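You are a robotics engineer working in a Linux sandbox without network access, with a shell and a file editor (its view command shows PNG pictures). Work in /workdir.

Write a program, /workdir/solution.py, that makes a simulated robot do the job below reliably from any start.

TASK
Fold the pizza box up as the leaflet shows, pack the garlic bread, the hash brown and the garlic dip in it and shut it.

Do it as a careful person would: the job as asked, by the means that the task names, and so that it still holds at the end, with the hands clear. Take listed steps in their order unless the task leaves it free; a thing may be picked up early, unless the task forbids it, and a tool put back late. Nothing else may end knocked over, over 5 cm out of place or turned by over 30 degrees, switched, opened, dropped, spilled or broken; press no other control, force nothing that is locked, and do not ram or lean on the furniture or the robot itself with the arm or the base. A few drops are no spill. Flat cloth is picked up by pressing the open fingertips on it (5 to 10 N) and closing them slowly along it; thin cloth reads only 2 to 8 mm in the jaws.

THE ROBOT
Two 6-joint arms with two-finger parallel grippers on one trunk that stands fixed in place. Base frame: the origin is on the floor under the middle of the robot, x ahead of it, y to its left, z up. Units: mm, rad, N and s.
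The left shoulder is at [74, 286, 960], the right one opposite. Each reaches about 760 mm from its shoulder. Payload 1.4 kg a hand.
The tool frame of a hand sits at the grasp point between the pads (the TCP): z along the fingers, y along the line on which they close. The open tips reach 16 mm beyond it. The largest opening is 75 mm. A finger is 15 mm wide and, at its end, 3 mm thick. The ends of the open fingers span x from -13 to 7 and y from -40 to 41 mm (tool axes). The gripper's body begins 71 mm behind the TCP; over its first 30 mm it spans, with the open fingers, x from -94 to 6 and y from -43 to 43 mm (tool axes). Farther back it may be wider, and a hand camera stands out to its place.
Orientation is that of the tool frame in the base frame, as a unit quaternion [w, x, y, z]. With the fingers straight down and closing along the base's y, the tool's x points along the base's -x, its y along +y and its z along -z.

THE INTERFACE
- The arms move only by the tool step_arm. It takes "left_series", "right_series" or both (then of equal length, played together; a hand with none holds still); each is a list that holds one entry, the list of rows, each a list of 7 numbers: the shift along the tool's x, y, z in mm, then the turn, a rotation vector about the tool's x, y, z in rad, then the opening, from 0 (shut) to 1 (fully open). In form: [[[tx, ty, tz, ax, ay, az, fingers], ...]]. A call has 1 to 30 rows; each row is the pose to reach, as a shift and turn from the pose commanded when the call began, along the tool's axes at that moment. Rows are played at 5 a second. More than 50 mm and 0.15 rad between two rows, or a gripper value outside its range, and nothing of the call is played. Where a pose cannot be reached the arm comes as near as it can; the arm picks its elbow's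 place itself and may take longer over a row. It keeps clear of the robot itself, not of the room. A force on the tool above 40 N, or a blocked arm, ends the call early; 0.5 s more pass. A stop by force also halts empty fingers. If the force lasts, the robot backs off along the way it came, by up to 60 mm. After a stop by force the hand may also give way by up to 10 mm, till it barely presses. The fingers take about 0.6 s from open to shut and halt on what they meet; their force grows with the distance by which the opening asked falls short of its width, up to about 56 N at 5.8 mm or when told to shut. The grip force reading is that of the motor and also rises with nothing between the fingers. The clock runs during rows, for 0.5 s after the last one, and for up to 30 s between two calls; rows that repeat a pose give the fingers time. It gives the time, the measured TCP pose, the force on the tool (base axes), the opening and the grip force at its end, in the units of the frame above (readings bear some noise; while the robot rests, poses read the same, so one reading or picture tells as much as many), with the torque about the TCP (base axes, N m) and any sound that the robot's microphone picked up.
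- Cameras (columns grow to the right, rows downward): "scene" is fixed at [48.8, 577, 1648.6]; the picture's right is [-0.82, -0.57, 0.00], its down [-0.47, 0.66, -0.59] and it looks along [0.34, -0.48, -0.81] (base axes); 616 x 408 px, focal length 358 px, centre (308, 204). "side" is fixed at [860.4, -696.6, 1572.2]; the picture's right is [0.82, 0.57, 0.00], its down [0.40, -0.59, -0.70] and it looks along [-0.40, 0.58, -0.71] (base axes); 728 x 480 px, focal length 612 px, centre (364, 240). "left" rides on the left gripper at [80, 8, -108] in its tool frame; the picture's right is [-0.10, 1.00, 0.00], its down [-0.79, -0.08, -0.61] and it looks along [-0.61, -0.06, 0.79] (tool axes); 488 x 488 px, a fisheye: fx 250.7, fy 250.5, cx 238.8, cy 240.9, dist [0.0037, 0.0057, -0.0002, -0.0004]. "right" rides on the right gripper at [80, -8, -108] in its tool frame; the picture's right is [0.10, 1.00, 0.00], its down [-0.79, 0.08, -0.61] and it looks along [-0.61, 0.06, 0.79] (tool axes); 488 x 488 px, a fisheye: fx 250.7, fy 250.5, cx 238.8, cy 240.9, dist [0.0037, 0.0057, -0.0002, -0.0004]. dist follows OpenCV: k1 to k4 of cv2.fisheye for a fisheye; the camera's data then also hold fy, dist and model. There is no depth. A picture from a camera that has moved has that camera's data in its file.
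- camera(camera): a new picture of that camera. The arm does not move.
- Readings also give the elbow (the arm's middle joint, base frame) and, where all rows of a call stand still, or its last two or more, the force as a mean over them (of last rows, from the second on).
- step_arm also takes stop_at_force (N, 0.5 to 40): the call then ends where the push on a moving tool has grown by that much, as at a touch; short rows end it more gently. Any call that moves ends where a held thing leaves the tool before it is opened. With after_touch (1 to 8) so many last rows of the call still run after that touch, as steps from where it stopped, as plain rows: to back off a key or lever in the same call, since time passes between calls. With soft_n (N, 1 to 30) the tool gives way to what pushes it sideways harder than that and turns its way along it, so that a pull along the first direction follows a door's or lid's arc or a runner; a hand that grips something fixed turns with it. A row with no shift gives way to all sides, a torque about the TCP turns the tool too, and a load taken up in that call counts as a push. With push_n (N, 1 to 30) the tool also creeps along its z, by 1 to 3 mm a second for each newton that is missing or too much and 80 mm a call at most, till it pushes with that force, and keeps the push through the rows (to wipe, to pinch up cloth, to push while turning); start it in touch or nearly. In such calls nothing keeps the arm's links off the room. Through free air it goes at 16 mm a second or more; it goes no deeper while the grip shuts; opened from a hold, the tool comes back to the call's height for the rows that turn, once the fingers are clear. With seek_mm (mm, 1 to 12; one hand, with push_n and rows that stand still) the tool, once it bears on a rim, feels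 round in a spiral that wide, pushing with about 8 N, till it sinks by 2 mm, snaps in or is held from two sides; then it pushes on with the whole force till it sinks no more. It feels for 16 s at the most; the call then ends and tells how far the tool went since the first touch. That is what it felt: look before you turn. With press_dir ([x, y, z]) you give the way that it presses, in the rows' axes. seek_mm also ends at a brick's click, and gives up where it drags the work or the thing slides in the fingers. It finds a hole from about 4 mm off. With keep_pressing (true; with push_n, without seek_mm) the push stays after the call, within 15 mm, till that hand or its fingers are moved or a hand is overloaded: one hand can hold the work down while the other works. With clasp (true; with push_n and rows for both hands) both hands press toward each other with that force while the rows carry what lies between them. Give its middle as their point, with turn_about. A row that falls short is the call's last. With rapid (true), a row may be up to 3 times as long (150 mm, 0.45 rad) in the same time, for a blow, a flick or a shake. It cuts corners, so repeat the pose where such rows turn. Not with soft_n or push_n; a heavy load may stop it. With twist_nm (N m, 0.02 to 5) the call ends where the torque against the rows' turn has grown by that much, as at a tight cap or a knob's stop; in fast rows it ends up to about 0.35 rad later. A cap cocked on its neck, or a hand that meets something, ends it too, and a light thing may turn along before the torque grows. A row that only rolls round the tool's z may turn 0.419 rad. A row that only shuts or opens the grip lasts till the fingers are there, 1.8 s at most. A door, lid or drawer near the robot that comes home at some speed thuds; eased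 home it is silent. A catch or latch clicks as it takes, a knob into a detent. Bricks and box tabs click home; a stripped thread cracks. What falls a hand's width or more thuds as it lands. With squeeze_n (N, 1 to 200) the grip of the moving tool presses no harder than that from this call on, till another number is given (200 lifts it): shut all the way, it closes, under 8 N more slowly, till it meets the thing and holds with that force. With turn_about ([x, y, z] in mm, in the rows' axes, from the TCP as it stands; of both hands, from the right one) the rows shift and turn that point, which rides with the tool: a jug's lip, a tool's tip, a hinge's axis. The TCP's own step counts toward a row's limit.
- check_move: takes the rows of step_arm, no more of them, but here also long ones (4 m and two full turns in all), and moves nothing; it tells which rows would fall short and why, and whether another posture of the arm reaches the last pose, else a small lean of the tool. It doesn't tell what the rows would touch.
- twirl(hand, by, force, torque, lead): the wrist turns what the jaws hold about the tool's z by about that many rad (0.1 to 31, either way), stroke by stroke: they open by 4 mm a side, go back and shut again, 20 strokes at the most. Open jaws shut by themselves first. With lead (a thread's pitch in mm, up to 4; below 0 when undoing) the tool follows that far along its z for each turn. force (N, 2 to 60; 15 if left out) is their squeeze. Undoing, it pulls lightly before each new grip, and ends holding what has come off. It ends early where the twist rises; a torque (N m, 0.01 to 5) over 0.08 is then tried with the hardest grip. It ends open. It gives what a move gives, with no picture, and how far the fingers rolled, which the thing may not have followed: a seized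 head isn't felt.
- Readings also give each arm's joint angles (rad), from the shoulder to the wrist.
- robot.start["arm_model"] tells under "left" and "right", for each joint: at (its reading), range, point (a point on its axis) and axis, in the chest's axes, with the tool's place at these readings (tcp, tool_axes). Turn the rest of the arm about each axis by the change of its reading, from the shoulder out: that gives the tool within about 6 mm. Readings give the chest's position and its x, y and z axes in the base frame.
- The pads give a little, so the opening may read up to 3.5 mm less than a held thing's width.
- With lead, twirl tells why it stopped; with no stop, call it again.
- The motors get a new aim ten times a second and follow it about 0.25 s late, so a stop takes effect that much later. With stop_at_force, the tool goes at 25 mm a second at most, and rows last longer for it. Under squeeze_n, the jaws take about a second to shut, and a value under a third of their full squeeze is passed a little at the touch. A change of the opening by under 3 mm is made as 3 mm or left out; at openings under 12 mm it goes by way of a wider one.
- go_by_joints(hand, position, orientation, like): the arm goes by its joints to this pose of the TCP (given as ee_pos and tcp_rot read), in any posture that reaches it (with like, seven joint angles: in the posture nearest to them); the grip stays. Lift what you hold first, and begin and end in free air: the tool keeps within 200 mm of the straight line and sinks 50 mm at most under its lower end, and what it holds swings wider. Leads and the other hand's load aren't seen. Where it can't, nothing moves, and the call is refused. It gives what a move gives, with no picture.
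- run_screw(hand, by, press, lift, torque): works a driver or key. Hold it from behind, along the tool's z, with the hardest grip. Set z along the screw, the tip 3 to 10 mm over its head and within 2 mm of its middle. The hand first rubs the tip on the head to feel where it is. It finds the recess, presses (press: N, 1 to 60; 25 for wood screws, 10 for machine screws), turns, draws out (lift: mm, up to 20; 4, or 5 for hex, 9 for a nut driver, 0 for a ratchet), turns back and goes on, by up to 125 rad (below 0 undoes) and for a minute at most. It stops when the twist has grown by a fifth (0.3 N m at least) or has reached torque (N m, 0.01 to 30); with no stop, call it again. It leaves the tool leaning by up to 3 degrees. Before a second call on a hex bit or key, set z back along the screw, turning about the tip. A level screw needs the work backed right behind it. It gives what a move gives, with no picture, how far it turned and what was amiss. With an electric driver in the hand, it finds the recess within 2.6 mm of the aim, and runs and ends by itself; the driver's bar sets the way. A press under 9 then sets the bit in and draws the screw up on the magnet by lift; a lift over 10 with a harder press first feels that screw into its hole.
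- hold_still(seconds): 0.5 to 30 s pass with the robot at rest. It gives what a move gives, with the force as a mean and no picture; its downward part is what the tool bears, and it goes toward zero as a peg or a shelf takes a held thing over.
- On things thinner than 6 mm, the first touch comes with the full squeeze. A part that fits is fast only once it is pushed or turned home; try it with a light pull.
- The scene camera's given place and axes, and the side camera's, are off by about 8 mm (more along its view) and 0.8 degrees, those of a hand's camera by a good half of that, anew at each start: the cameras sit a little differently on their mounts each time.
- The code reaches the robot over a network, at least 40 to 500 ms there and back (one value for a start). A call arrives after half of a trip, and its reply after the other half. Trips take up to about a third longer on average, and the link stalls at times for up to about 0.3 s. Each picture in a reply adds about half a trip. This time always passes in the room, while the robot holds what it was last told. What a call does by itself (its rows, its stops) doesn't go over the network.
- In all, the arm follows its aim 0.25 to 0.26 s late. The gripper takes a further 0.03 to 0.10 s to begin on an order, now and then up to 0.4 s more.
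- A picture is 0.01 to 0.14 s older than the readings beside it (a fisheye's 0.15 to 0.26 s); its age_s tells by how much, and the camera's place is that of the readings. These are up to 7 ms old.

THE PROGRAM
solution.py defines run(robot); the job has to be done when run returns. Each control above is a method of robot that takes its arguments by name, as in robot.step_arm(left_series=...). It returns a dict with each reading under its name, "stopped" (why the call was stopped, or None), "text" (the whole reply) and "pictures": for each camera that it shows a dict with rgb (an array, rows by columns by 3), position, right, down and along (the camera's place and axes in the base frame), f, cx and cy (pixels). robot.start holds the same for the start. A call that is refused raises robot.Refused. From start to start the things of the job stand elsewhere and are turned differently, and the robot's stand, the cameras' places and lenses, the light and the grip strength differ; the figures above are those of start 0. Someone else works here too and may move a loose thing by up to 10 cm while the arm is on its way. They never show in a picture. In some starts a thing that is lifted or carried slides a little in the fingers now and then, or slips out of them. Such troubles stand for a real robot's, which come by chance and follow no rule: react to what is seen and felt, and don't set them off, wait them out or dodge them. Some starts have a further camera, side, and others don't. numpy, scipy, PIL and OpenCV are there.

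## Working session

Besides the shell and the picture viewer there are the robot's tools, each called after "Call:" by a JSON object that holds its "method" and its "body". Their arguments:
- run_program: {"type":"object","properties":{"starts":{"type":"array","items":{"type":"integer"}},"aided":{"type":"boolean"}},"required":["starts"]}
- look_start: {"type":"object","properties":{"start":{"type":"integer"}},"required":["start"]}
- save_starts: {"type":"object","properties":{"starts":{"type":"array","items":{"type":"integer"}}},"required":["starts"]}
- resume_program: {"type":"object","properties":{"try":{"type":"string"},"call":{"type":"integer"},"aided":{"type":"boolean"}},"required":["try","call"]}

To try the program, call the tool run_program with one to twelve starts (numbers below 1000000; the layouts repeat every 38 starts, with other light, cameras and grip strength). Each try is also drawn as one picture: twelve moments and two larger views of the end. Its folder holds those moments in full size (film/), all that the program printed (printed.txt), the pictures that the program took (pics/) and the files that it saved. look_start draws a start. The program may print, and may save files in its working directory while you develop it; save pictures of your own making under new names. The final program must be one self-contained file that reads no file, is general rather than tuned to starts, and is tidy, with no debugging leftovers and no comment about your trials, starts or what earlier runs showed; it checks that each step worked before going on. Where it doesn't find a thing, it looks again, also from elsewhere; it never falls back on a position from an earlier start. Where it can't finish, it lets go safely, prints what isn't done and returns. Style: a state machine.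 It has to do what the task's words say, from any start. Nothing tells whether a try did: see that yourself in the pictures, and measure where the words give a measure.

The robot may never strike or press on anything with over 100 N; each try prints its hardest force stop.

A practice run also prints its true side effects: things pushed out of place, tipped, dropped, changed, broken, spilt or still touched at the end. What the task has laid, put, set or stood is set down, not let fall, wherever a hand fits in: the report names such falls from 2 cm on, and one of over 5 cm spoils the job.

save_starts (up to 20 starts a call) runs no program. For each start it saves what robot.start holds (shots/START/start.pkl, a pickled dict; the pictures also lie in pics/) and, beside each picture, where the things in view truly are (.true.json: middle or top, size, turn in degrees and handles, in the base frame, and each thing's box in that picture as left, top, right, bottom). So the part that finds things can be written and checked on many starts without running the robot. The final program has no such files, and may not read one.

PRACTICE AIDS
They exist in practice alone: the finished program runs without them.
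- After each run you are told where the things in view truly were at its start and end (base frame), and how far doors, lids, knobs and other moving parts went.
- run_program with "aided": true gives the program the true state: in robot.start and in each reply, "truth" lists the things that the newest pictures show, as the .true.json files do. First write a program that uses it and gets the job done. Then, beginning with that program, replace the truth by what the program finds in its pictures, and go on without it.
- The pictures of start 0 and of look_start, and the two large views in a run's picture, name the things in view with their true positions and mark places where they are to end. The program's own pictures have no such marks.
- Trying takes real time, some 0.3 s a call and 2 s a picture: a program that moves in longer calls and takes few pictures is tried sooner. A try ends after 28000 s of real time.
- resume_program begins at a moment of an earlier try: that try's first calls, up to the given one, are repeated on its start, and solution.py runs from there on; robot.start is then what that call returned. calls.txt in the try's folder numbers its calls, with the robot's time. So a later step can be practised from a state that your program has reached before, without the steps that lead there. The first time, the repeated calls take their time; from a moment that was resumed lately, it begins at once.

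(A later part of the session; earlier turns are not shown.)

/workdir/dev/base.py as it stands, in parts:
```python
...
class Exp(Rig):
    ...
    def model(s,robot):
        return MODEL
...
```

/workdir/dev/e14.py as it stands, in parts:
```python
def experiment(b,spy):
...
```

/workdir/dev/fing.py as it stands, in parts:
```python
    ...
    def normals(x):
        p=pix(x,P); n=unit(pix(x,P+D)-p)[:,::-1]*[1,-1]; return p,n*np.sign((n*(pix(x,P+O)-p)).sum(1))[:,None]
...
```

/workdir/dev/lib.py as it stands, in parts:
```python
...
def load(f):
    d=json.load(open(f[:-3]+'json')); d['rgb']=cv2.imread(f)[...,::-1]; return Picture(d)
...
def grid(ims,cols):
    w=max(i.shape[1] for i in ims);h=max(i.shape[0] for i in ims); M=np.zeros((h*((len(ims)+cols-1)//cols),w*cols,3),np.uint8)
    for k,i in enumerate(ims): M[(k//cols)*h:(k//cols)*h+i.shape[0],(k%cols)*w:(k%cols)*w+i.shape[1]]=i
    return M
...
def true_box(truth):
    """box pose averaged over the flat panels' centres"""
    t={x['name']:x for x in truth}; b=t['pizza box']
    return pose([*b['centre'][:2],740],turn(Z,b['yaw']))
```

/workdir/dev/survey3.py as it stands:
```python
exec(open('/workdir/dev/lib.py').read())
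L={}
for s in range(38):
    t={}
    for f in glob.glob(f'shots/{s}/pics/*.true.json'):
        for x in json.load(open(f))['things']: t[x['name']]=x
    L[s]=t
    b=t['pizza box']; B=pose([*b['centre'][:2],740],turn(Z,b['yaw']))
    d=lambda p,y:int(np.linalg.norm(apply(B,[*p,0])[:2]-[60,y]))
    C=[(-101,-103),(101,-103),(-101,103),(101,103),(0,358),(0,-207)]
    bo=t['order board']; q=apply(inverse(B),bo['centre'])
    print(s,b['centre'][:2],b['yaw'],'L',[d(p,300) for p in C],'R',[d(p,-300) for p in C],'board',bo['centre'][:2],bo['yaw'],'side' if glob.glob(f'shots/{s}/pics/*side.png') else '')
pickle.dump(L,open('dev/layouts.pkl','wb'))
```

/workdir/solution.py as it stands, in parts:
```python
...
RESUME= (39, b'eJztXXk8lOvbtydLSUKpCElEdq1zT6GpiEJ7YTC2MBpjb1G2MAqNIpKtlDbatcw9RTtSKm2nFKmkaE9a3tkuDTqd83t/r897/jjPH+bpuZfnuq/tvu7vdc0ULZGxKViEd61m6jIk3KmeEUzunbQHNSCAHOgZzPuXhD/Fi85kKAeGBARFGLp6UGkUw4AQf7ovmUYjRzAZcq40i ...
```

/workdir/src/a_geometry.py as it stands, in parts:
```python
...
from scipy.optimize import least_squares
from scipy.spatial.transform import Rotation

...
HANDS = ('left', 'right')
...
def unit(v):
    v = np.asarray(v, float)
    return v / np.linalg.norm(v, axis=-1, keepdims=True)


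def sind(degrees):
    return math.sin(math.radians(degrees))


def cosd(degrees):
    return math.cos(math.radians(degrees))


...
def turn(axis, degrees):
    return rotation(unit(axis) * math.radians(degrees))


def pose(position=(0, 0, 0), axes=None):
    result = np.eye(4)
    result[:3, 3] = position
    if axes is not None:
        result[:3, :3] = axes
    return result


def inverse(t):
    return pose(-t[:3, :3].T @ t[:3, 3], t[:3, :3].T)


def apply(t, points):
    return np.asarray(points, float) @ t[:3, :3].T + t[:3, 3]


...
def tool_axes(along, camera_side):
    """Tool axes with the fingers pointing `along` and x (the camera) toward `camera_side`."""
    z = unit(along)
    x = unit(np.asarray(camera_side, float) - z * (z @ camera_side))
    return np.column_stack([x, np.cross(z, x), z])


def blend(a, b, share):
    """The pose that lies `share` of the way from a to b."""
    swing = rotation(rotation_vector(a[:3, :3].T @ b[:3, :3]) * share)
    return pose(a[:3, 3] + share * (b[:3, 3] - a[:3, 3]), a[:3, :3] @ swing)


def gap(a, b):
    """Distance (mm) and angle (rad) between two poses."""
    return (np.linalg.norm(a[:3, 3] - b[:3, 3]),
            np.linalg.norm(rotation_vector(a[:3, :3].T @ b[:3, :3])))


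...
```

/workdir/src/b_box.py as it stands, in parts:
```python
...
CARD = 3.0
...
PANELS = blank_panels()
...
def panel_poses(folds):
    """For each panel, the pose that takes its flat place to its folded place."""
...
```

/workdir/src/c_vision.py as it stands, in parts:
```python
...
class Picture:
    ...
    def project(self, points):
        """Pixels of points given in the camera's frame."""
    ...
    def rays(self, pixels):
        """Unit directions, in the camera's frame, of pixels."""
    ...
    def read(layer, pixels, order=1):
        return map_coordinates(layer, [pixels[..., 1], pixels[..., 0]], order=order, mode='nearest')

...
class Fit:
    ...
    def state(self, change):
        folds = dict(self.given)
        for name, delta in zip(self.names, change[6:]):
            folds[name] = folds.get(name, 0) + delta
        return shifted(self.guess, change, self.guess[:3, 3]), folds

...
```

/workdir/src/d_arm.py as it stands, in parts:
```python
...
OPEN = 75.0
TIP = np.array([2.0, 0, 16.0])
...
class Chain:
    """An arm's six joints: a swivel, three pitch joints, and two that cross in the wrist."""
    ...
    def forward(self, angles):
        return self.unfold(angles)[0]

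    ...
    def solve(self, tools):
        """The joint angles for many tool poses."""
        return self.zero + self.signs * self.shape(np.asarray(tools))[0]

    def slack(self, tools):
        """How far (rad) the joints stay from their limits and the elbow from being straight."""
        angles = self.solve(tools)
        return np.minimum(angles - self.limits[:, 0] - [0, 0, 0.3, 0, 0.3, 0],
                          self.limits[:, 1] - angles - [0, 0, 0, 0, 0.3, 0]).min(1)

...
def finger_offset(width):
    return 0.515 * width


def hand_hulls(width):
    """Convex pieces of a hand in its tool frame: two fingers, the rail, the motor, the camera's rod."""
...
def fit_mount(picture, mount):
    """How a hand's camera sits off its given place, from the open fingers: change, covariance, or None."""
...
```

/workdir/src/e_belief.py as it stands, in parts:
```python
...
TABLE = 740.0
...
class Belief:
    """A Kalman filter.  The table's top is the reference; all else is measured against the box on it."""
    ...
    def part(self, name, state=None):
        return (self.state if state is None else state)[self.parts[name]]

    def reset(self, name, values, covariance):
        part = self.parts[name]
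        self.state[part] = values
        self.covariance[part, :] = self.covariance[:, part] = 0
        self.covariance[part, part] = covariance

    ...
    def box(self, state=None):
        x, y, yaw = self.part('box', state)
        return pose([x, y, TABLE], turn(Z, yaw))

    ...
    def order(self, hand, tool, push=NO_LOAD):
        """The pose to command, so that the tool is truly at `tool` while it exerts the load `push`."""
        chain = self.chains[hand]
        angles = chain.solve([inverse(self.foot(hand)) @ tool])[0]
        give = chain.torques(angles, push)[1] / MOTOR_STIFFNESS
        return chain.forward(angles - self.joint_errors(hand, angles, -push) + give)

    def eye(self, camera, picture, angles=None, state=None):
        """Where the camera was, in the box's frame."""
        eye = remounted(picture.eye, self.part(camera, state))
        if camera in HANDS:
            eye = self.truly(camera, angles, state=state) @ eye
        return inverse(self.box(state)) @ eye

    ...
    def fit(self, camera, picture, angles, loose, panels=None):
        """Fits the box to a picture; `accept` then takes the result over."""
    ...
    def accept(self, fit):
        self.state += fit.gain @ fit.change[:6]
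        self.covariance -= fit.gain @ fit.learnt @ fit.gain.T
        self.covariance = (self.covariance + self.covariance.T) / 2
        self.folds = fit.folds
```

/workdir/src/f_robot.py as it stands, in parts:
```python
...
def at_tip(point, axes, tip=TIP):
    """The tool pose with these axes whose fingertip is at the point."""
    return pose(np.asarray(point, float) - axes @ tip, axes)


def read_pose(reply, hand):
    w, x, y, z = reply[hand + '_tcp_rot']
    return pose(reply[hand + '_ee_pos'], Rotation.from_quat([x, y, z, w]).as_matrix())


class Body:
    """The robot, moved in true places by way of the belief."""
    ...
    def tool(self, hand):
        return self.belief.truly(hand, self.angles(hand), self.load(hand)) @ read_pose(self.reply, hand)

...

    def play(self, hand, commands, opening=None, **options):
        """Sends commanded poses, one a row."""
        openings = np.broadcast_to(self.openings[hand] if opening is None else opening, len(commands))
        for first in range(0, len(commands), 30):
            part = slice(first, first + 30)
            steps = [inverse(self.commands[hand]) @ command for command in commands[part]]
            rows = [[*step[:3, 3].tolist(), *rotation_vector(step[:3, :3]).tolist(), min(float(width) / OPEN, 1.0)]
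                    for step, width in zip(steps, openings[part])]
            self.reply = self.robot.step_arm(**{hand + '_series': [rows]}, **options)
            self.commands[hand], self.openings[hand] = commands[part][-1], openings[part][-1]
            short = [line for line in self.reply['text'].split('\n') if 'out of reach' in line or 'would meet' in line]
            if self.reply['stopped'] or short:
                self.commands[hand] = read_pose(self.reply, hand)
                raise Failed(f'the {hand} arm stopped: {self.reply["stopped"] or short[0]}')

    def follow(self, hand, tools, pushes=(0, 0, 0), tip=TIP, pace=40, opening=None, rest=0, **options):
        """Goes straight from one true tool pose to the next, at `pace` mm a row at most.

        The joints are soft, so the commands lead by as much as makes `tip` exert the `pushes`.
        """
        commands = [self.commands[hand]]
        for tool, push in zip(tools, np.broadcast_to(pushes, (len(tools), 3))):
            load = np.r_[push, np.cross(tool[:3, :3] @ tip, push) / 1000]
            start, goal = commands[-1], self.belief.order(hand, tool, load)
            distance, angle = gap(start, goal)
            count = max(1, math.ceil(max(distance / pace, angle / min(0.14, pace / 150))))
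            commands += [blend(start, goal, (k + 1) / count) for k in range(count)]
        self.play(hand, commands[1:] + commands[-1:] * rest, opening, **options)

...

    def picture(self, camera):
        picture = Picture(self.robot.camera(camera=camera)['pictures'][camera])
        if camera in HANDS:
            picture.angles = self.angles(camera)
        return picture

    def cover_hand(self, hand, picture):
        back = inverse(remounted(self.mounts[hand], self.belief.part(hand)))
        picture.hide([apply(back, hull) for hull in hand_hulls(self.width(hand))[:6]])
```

View /workdir/view/m_scene0.png

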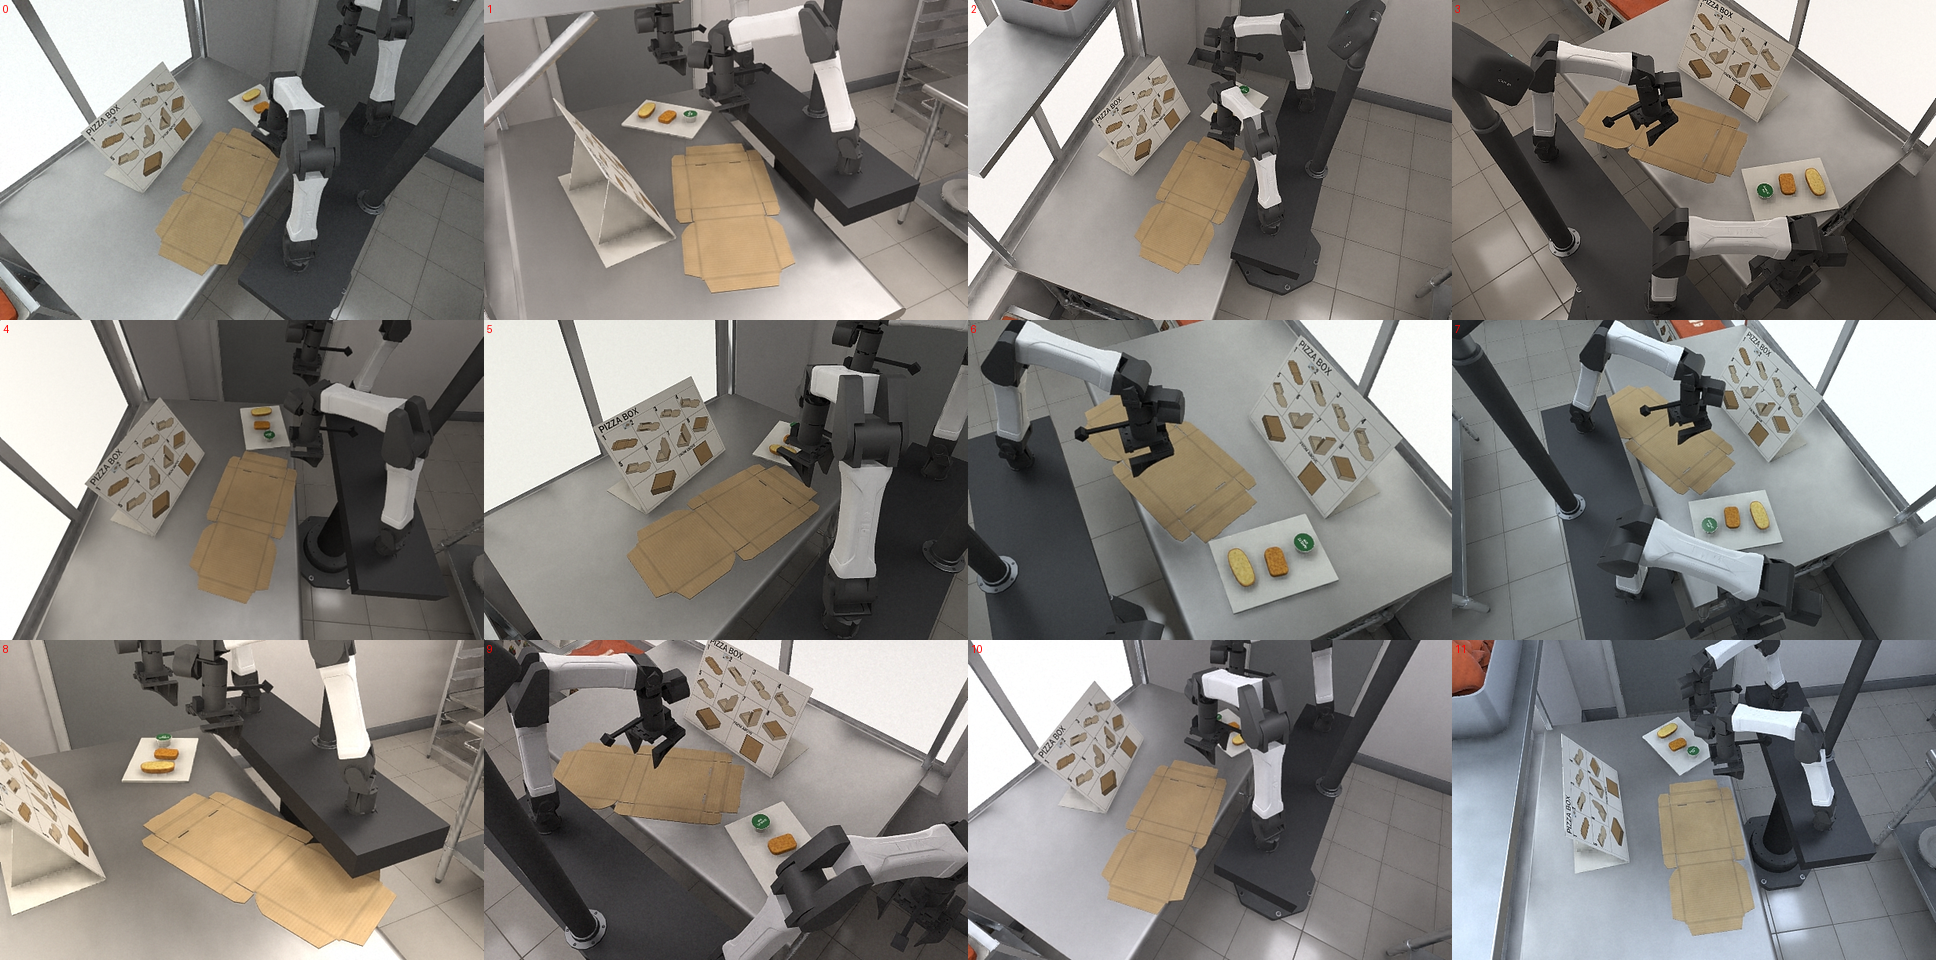

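```bash
cd /workdir && python3 - <<'E'
s=open('dev/survey3.py').read()
s=s.replace("bo=t['order board']; q=apply(inverse(B),bo['centre'])","bo=t.get('order board',dict(centre=[],yaw=0)); fo=[np.array(t[n]['centre'][:2],int).tolist() for n in ('garlic bread','hash brown','garlic dip') if n in t]")
s=s.replace("bo['yaw'],","bo['yaw'],fo,")
open('dev/survey3.py','w').write(s)
E
python3 dev/survey3.py | tr -d ',' | sed 's/\.0//g'
```

```text
0 [433 95] 11 L [438 569 282 460 338 580] R [401 583 540 685 806 454] board [] 0 [[609 -292] [526 -255] [441 -250]] side
1 [341 84] -18 L [321 488 233 435 410 466] R [352 429 557 608 823 286] board [363 -344] -134 [[424 -404] [366 -334] [293 -290]] side
2 [373 127] -5 L [335 494 229 429 390 480] R [390 513 582 670 855 368] board [372 -296] -15 [[394 -213] [361 -298] [359 -383]] side
3 [490 150] 30 L [489 599 311 466 297 626] R [501 702 568 751 800 598] board [] 0 [[703 -275] [629 -223] [546 -201]] side
4 [470 69] -12 L [424 601 350 551 498 567] R [409 546 592 694 867 402] board [443 -311] -170 [[458 -394] [452 -304] [417 -226]] side
5 [447 73] -9 L [414 583 322 522 460 558] R [394 535 576 680 850 392] board [547 -293] 13 [[528 -210] [538 -300] [576 -376]] side
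6 [458 164] 18 L [426 563 278 462 352 569] R [472 659 595 752 854 533] board [] 0 [[481 -169] [569 -188] [654 -177]] side
7 [366 184] 24 L [358 471 183 356 265 495] R [432 616 563 714 826 489] board [431 -182] -101 [[514 -198] [428 -171] [342 -175]] side
8 [325 158] 28 L [358 443 161 305 199 486] R [390 577 517 670 780 454] board [369 -298] -25 [[404 -220] [358 -298] [341 -382]] side
9 [438 237] 33 L [404 527 239 414 299 544] R [527 724 615 790 857 610] board [] 0 [[419 -239] [461 -159] [472 -74]] side
10 [418 232] 12 L [338 500 238 438 400 483] R [497 658 656 785 926 519] board [431 -224] 65 [[354 -188] [431 -235] [515 -253]] side
11 [467 182] -1 L [374 553 308 510 477 518] R [487 631 662 774 936 488] board [496 -232] -150 [[538 -306] [502 -223] [443 -161]] side
12 [423 11] 11 L [497 607 320 473 301 635] R [341 533 462 617 725 416] board [] 0 [[531 -283] [574 -363] [637 -420]] side
13 [487 83] -1 L [454 616 346 542 455 599] R [429 595 587 717 858 458] board [491 -303] 89 [[406 -301] [496 -313] [579 -295]] side
14 [472 236] -19 L [310 512 356 541 595 431] R [549 623 752 808 1021 484] board [] 0 [[550 -222] [539 -133] [499 -57]] side
15 [411 174] -16 L [299 489 282 479 499 438] R [461 544 663 724 933 402] board [405 -250] 34 [[358 -179] [399 -260] [462 -318]] side
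16 [412 130] -1 L [368 528 261 459 404 513] R [412 556 591 699 865 413] board [396 -290] -25 [[432 -213] [385 -290] [368 -374]] side
17 [364 249] -5 L [242 427 220 415 453 384] R [494 589 693 764 965 446] board [362 -156] 180 [[362 -241] [372 -151] [353 -68]] side
18 [489 211] 11 L [407 573 310 509 446 552] R [524 695 669 810 934 560] board [506 -176] 92 [[421 -179] [511 -186] [593 -163]] side
19 [425 228] -4 L [306 493 274 473 483 447] R [502 620 693 782 967 475] board [] 0 [[444 -143] [529 -175] [614 -175]] side
20 [421 121] -10 L [358 533 285 487 457 502] R [415 535 607 695 881 390] board [] 0 [[442 -304] [528 -275] [594 -221]] side
21 [426 124] 30 L [456 548 265 403 230 588] R [435 635 515 692 757 529] board [] 0 [[619 -184] [567 -258] [544 -340]] side
22 [367 164] 0 L [315 472 208 409 378 460] R [415 544 603 698 877 400] board [] 0 [[562 -291] [496 -228] [418 -193]] side
23 [319 46] 13 L [419 504 223 358 202 548] R [288 465 445 575 717 337] board [372 -363] 178 [[369 -448] [382 -358] [364 -275]] side
24 [325 222] 1 L [246 409 163 365 381 391] R [448 558 643 724 917 414] board [373 -184] -8 [[385 -100] [363 -188] [371 -273]] side
25 [431 259] 29 L [378 515 232 420 336 521] R [535 726 643 809 894 604] board [] 0 [[504 -70] [512 -160] [548 -237]] side
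26 [482 139] -24 L [358 557 372 566 591 486] R [481 561 683 742 953 420] board [506 -268] -176 [[511 -353] [515 -262] [490 -181]] side
27 [491 102] 24 L [505 618 330 485 313 644] R [464 664 543 721 782 557] board [] 0 [[591 -237] [504 -262] [435 -311]] side
28 [475 183] -19 L [338 537 353 546 575 467] R [506 593 707 771 978 450] board [] 0 [[474 -193] [562 -216] [647 -207]] side
29 [346 89] 28 L [426 494 223 334 157 549] R [350 546 457 620 714 435] board [] 0 [[550 -336] [465 -305] [380 -303]] side
30 [380 109] -30 L [292 485 288 483 513 428] R [412 446 617 641 875 315] board [422 -295] -60 [[495 -252] [412 -289] [351 -348]] side
31 [441 148] -34 L [300 502 355 536 598 418] R [482 509 688 707 944 383] board [524 -301] 171 [[511 -385] [535 -298] [528 -213]] side
32 [401 233] 22 L [349 489 208 401 336 492] R [491 670 626 775 889 539] board [] 0 [[512 -63] [523 -153] [561 -229]] side
33 [445 169] 10 L [393 546 271 466 391 537] R [463 632 614 750 882 497] board [526 -165] 90 [[441 -165] [531 -175] [614 -155]] side
34 [409 217] 8 L [330 493 234 435 404 475] R [479 631 648 767 921 489] board [] 0 [[380 -212] [468 -188] [537 -138]] side
35 [405 235] -11 L [269 463 271 464 502 406] R [506 593 707 771 978 451] board [435 -142] -174 [[444 -226] [444 -136] [415 -56]] side
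36 [475 244] 7 L [369 547 304 506 476 512] R [539 696 702 828 972 555] board [544 -143] -41 [[599 -79] [533 -141] [494 -217]] side
37 [453 68] 20 L [493 600 312 463 290 630] R [408 605 504 673 754 495] board [589 -337] -142 [[641 -404] [594 -327] [527 -274]] side
```

```bash
cd /workdir && cat > dev/t2.py <<'E'
exec(open('/workdir/dev/lib.py').read())
out=[]
for s in (1,8,3,4):
    p=load(f'shots/{s}/pics/000_scene.png'); k=1.5
    I=cv2.resize((255*(p.rgb[...,::-1]/255)**0.6).astype(np.uint8),None,fx=k,fy=k,interpolation=cv2.INTER_CUBIC)
    def line(a,b,c):
        q=p.project(apply(inverse(p.eye),np.linspace(a,b,2))); cv2.line(I,*[tuple(int(v) for v in (x+.5)*k) for x in q],c,1)
    for z,c in ((900,(0,0,255)),(850,(0,255,0))):
        P=[(130,-400,z),(130,400,z),(-100,400,z),(-100,-400,z)]
        for a,b in zip(P,P[1:]+P[:1]): line(a,b,c)
    out.append(I)
cv2.imwrite('view/a.png',grid(out,2))
E
python3 dev/t2.py
```

```text
(no output)
```

View /workdir/view/a.png

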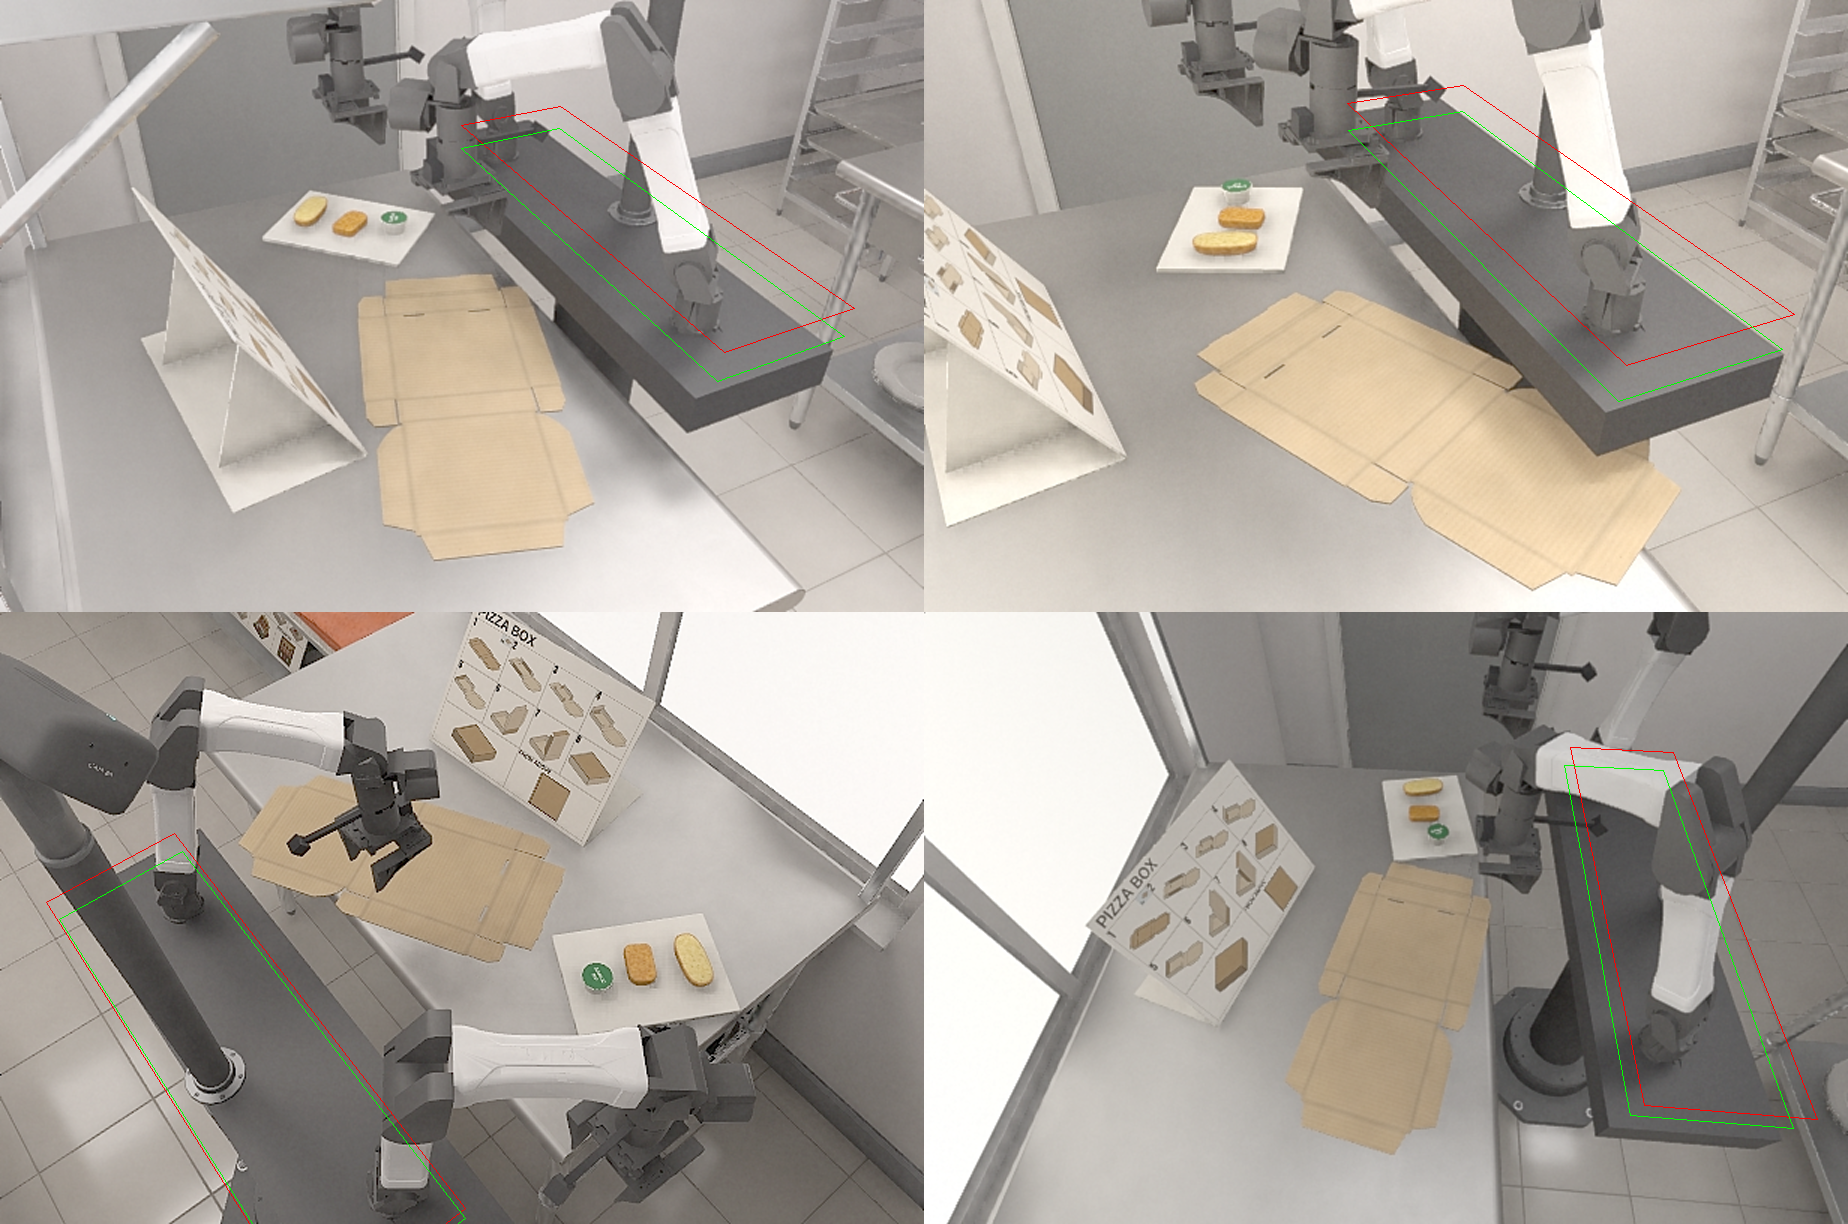

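```bash
cd /workdir && cat > dev/t3.py <<'E'
exec(open('/workdir/dev/lib.py').read())
def tri(obs):
    A=np.zeros((3,3));b=np.zeros(3)
    for s,q in obs:
        p=load(f'shots/{s}/pics/000_scene.png'); d=p.eye[:3,:3]@p.rays(np.array(q)/1.5); M=np.eye(3)-np.outer(d,d); A+=M;b+=M@p.eye[:3,3]
    return np.linalg.solve(A,b)
print(tri([(1,(693,399)),(8,(682,412)),(3,(203,216)),(4,(686,523))]), tri([(1,(686,432)),(8,(674,454)),(4,(671,522))]))
L=pickle.load(open('dev/layouts.pkl','rb')); out=[]
for s in range(38):
    p=load(f'shots/{s}/pics/000_scene.png'); c=L[s]['pizza box']['centre']; k=0.2
    u,v=np.meshgrid(np.arange(-700*k,700*k)/k,np.arange(-330*k,520*k)/k)
    q=p.project(apply(inverse(p.eye),np.stack([c[0]-v+190,c[1]-u,0*u+740],-1))).astype(np.float32)
    I=cv2.remap((255*(p.rgb[...,::-1]/255)**0.7).astype(np.uint8),q[...,0],q[...,1],cv2.INTER_LINEAR)
    for dx in (-170,220): y=int((190-dx+330)*k); I[y,::3]=(0,0,255)
    for dy in (0,500): x=int((700-dy)*k); I[::3,x]=(255,0,0)
    cv2.putText(I,f'{s}',(2,12),0,.45,(0,0,255),1); out.append(I)
cv2.imwrite('view/a.png',grid(out,6))
E
python3 dev/t3.py
```

```text
[175.1 423.5 859.1] [164.  413.  788.2]
```

View /workdir/view/a.png

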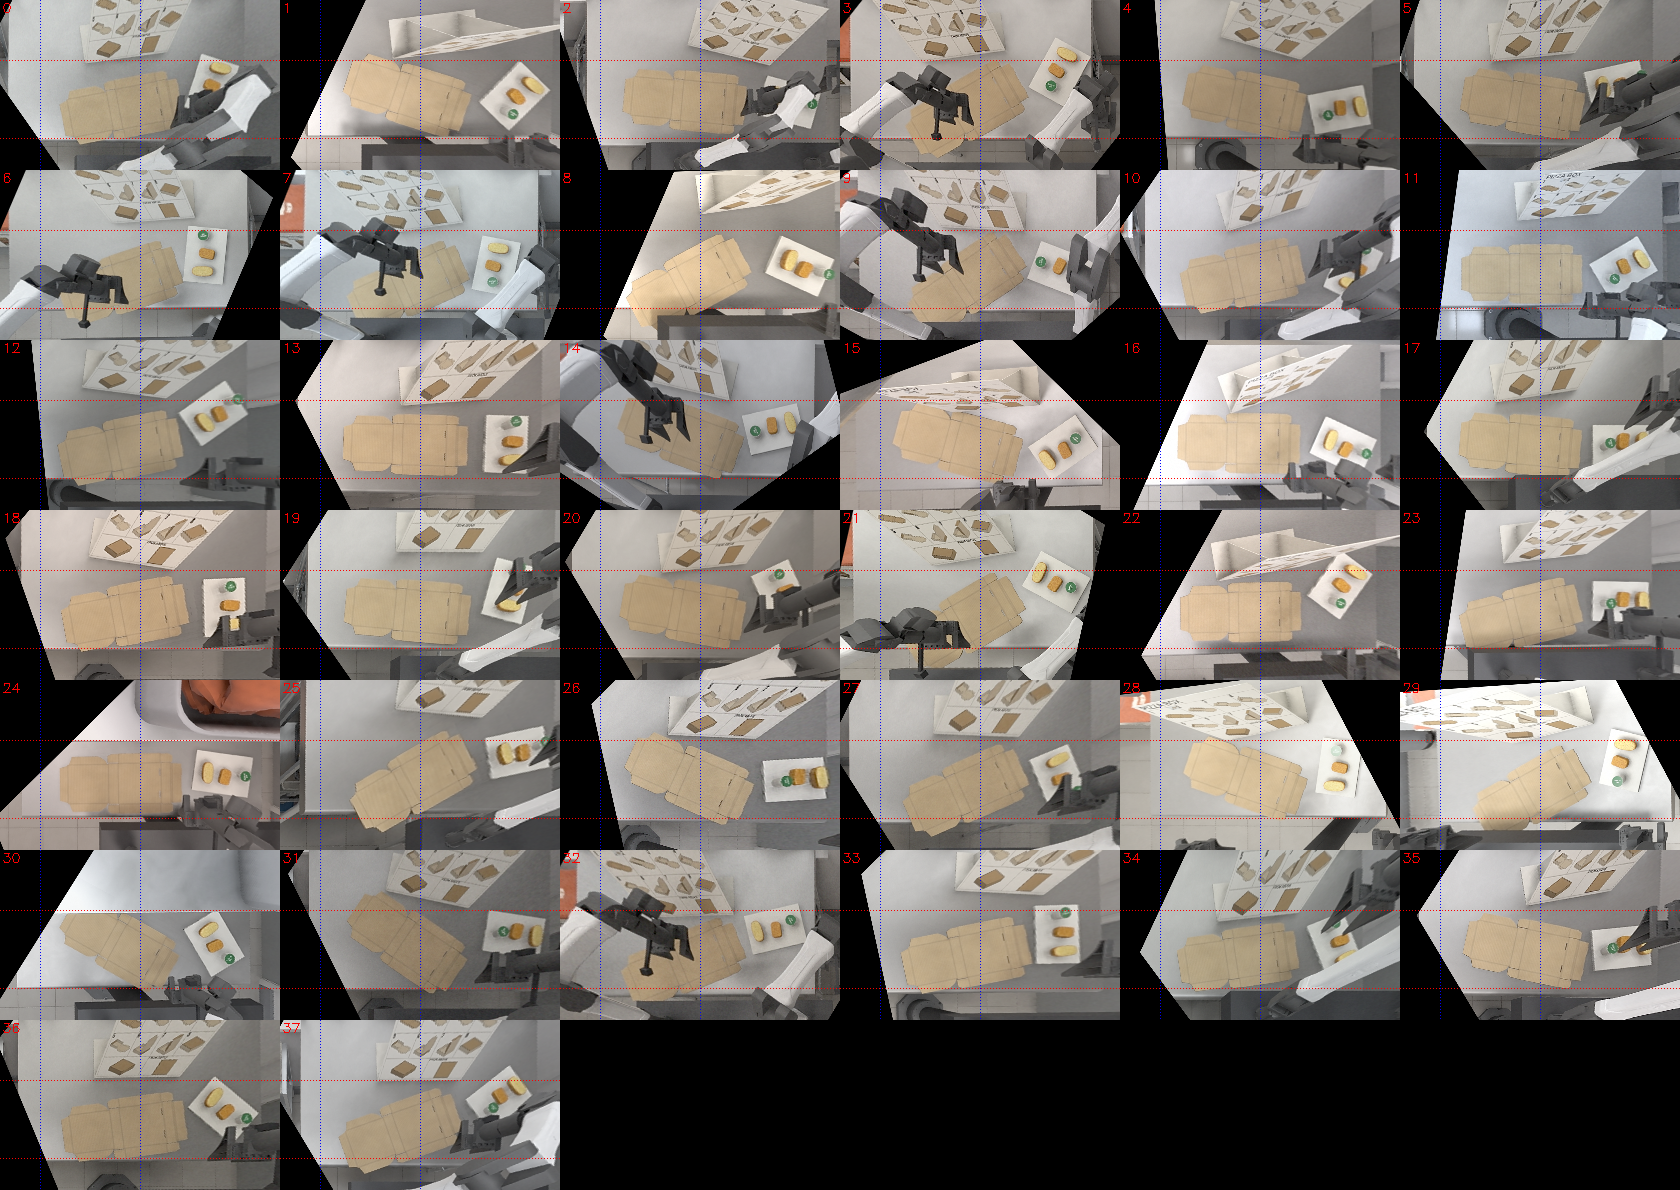

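```bash
cd /workdir
python3 - <<'E'
import re
s=open('src/a_geometry.py').read()
s=s.replace("from scipy.spatial.transform import Rotation","from scipy.spatial import ConvexHull\nfrom scipy.spatial.transform import Rotation")
open('src/a_geometry.py','w').write(s)
s=open('src/f_robot.py').read()
a=s.index("    def follow(self"); e=s.index("    def picture(self")
s=s[:a]+'''    def trace(self, hand, stops, **options):
        """Goes from one Stop to the next."""
        chain, commands, openings = self.chains[hand], [self.commands[hand]], [self.openings[hand]]
        for stop in stops:
            load = np.r_[stop.push, np.cross(stop.tool[:3, :3] @ stop.tip, stop.push) / 1000]
            start, goal = commands[-1], self.belief.order(hand, stop.tool, load)
            way = chain.sweep(start, goal) if stop.swing else lambda share: blend(start, goal, share)
            fine = [way(share) for share in np.linspace(0, 1, 7)]
            longest = (np.array([gap(a, b) for a, b in zip(fine, fine[1:])]) / [stop.pace, 0.14]).max()
            count = max(stop.rows, math.ceil(6 * longest))
            commands += [way((k + 1) / count) for k in range(count)]
            openings += [openings[-1] if stop.opening is None else stop.opening] * count
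        self.play(hand, commands[1:], openings[1:], **options)

'''+s[e:]
s=s.replace('''def read_pose(''','''class Stop:
    """A true tool pose on a hand's way.

    The joints are soft, so the command leads by as much as makes the point `tip` exert the force `push`.
    The way there takes `rows` rows or more, of `pace` mm at most; it is straight, or a `swing` of the joints.
    """

    def __init__(self, tool, opening=None, push=(0, 0, 0), tip=TIP, rows=1, pace=46, swing=False):
        self.tool, self.opening, self.push, self.tip = tool, opening, np.asarray(push, float), tip
        self.rows, self.pace, self.swing = rows, pace, swing


def read_pose(''')
s=s.replace('''    def play(self, hand, commands, opening=None, **options):
        """Sends commanded poses, one a row."""
        openings = np.broadcast_to(self.openings[hand] if opening is None else opening, len(commands))
''','''    def play(self, hand, commands, openings, **options):
        """Sends commanded poses, one a row."""
''')
s=s.replace("min(float(width) / OPEN, 1.0)]","float(np.clip(width / OPEN, 0, 1))]")
open('src/f_robot.py','w').write(s)
s=open('src/d_arm.py').read()
s=s.replace('''    def slack(self''','''    def sweep(self, start, goal):
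        """The tool's pose at each share of a way on which all joints turn evenly."""
        a, b = self.solve([start, goal])
        return lambda share: self.forward(a + share * (b - a))

    def slack(self''')
open('src/d_arm.py','w').write(s)
E
cat > src/g_space.py <<'E'


# --------------------------------------------------------------------------
# Room for the hands.  Whatever stands above the table is a cloud of points.
# --------------------------------------------------------------------------

def lattice(xs, ys, zs):
    return np.stack(np.meshgrid(xs, ys, zs), -1).reshape(-1, 3).astype(float)


def post(x, y, radius, low, high):
    return np.array([(x + radius * cosd(a), y + radius * sind(a), z)
                     for a in range(0, 360, 30) for z in np.arange(low, high + 1, 20)])


TRUNK = np.vstack([lattice([172], np.arange(-425, 426, 12), [790, 825, 862]),
                   lattice(np.arange(60, 172, 20), np.arange(-425, 426, 25), [862]),
                   post(60, 300, 48, 860, 1000), post(60, -300, 48, 860, 1000)])


def panel_points(panel, spacing):
    ring = np.vstack([np.linspace(a, b, 1 + math.ceil(np.linalg.norm(b - a) / 5))[:-1]
                      for a, b in zip(panel.hull, np.roll(panel.hull, -1, 0))])
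    low, high = panel.hull.min(0), panel.hull.max(0)
    inner = lattice(np.arange(low[0], high[0], spacing), np.arange(low[1], high[1], spacing), [0])[:, :2]
    inner = inner[(inner @ panel.normals.T < panel.offsets - 2).all(1)]
    return np.c_[np.vstack([ring, inner]), np.full(len(ring) + len(inner), CARD / 2)]


PANEL_POINTS = {name: panel_points(panel, 14) for name, panel in PANELS.items()}


def box_cloud(box, folds, without=()):
    poses = panel_poses(folds)
    cloud = np.vstack([apply(box @ poses[name], PANEL_POINTS[name]) for name in PANELS if name not in without])
    return cloud[cloud[:, 2] > TABLE + CARD]


WRIST_HULL = post(-44, 0, 46, -285, -165)
FINGER_PLANES = [ConvexHull(hull).equations for hull in hand_hulls(0)[2:4]]
BODY_PLANES = [ConvexHull(hull).equations for hull in hand_hulls(0)[4:] + [WRIST_HULL]]
BODY_CORNERS = np.vstack(hand_hulls(0)[4:] + [WRIST_HULL])


def clearance(tool, width, cloud):
    """How far (mm, up to 40) a hand stays from the cloud, and its body from the table."""
    points = apply(inverse(tool), cloud)
    points = points[(np.abs(points - [0, 0, -135]) < [140, 105, 190]).all(1)]
    room = min(40.0, apply(tool, BODY_CORNERS)[:, 2].min() - TABLE - CARD)
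    if len(points):
        folded = np.c_[points[:, 0], np.abs(points[:, 1]) - finger_offset(width), points[:, 2]]
        for planes, spots in [(p, folded) for p in FINGER_PLANES] + [(p, points) for p in BODY_PLANES]:
            room = min(room, (spots @ planes[:, :3].T + planes[:, 3]).max(1).min())
    return room
E
cat > dev/rig.py <<'E'


# ---------------- dev rig ----------------
import pickle,os,time
np.set_printoptions(suppress=True,precision=1,linewidth=200)
TN={'left side':'side-','right side':'side+','left front ear':'front ear-','right front ear':'front ear+','left back ear':'back ear-','right back ear':'back ear+','front wall':'front','wall top':'top','inner wall':'inner','back wall':'back','lid':'lid','lid flap':'flap','left lid wing':'wing-','right lid wing':'wing+'}
class Spy:
    """wraps the robot: logs calls, keeps the truth"""
    def __init__(s,robot):
        s.r=robot; s.start=robot.start; s.Refused=robot.Refused; s.log=[]; s.truth={}; s.note(robot.start); s.n=0; s.body=None; s.snaps={}; s.marks={}
    def snap(s):
        d={k:v for k,v in vars(s.body).items() if k not in('robot','belief','chains','reply')}
        return pickle.dumps(dict(body=d,belief={k:v for k,v in vars(s.body.belief).items() if k!='chains'},reply={k:v for k,v in s.body.reply.items() if k not in('pictures','truth')},truth=s.truth,model=s.model))
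    def mark(s,name): s.snaps[s.n]=s.snap(); s.marks[name]=s.n; print(f'== {name} @{s.n} t={s.body.reply["t"]:.0f}')
    def note(s,r):
        for t in r.get('truth') or []: s.truth[t['name']]=t
    def __getattr__(s,name):
        def call(**kw):
            r=getattr(s.r,name)(**kw); s.note(r); s.n+=1
            e=dict(n=s.n,name=name,kw=kw,reply={k:v for k,v in r.items() if k not in('pictures','truth')},true=dict(s.truth))
            if s.body is not None and name=='camera':
                b=s.body; e.update(state=b.belief.state.copy(),cov=b.belief.covariance.astype(np.float32),folds=dict(b.belief.folds),last={k:v for k,v in b.reply.items() if k not in('pictures','truth')})
            if s.body is not None: e['cmd']=dict(s.body.commands)
            for l in r['text'].split('\n'):
                if any(w in l for w in('click','thud','crack','heard')): print('SOUND',l[:100])
            s.log.append(e); return r
        return call
    def folds(s): return {v:s.truth['pizza box '+k]['now'] for k,v in TN.items() if 'pizza box '+k in s.truth}
    def show(s,*names):
        t=s.truth.get('pizza box',{}); return ' '.join(f'{k}={v:.0f}' for k,v in s.folds().items() if (k in names if names else abs(v)>=1))+" box %.0f %.0f %.0f %s"%(*t.get('centre',[0,0])[:2],t.get('yaw',0),t.get('tilt') or '')
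    def save(s): s.snaps[s.n]=s.snap(); pickle.dump(dict(log=s.log,snaps=s.snaps,marks=s.marks,model=s.model),open('log.pkl','wb'))
def dev_look(b,h,loose={},say=True):
    p=b.picture(h); b.cover_hand(h,p); F=b.belief.fit(h,p,p.angles,loose)
    if F.share>0.4: b.belief.accept(F)
    if say or F.share<=0.4: print(' look',h,F.count,'%.2f %.1f'%(F.share,F.surprise),F.change[:3],{k:round(F.folds[k]) for k in loose})
    return F
def dev_calibrate(b,spy,hands=HANDS):
    t=spy.truth['pizza box']; b.belief.reset('box',[*t['centre'][:2],t['yaw']],np.diag([9,9,1.])); B=b.belief.box()
    park={'left':pose([250,480,960],tool_axes(-Z,-X)),'right':pose([250,-480,960],tool_axes(-Z,-X))}
    b.park=park
    for h in hands:
        foot=b.chains[h].points[0]
        for k,(p,roll,tilt,lean) in enumerate((((30,0,130),0,15,0),((0,-60,110),70,10,15),((0,60,110),-70,10,-15),((90,0,90),0,30,0))):
            p=apply(B,p); out=unit((p-foot)*[1,1,0]); R=tool_axes(turn(np.cross(out,Z),tilt)@turn(out,lean)@-Z,turn(Z,roll)@-out)
            if b.chains[h].slack([at_tip(p,R)])[0]<0.02: print('skip',h,k); continue
            b.trace(h,[Stop(at_tip(p,R),swing=True),Stop(at_tip(p,R))])
            if k==0:
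                r=fit_mount(b.picture(h),b.mounts[h]); b.belief.reset(h,*r)
            dev_look(b,h,say=False)
    print('box',b.belief.part('box'),spy.show())
def run(robot):
    spy=Spy(robot)
    if 'RESUME' in globals():
        import base64,zlib
        d=pickle.loads(zlib.decompress(base64.b64decode(RESUME[1]))); spy.n=RESUME[0]; spy.truth={**d['truth'],**spy.truth}; spy.model=d['model']
        b=Body.__new__(Body); vars(b).update(d['body']); b.robot=spy; b.reply=d['reply']
        b.chains={h:Chain(spy.model[h],np.array([0,0,960.])) for h in HANDS}; b.belief=Belief(b.chains); vars(b.belief).update(d['belief'])
    else: b=Body(spy); spy.model=robot.start['arm_model']
    spy.body=b
    try: experiment(b,spy)
    except Failed as e: print('FAILED',e)
    finally: spy.save()
E
git -C /workdir status 2>/dev/null | head -1; grep -n "^MODEL" dev/*.py | cut -c1-40; python3 - <<'E'
import pickle
d=pickle.load(open('/workdir/shots/0/start.pkl','rb'))
print(d.keys()); print(d['text'][:1500])
E
```

```text
dev/base.py:108:MODEL={'left': {'at': [0
dict_keys(['stopped', 'text', 't', 'left_ee_pos', 'left_tcp_rot', 'left_force', 'left_moment', 'left_gripper_width', 'left_gripper_force', 'left_joint angles', 'left_elbow', 'right_ee_pos', 'right_tcp_rot', 'right_force', 'right_moment', 'right_gripper_width', 'right_gripper_force', 'right_joint angles', 'right_elbow', 'chest position', 'chest axes', 'pictures', 'arm_model'])
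t: 0.0
left_ee_pos: [269.4, 44.9, 953.0]
left_tcp_rot: [0.0, 0.002, 1.0, 0.003]
left_force: [-0.7, -0.6, 0.1]
left_moment: [0.01, 0.0, 0.01]
left_gripper_width: 75.0
left_gripper_force: 0.0
left_joint angles: [0.791, 0.344, 0.0, 1.529, 1.274, 1.574, 0.787]
left_elbow: [137.0, 223.0, 1209.0]
right_ee_pos: [284.6, -568.7, 952.5]
right_tcp_rot: [0.0, 0.002, 1.0, -0.004]
right_force: [0.0, -0.3, 0.0]
right_moment: [-0.02, 0.03, -0.03]
right_gripper_width: 75.0
right_gripper_force: 0.1
right_joint angles: [-0.784, 0.415, 0.0, 1.429, 1.29, 1.578, -0.78]
right_elbow: [150.0, -389.2, 1202.1]
chest position: [0.2, -0.1, 959.9]
chest axes: [[1.0, 0.0, 0.0], [0.0, 1.0, 0.0], [0.0, 0.0, 1.0]]
```

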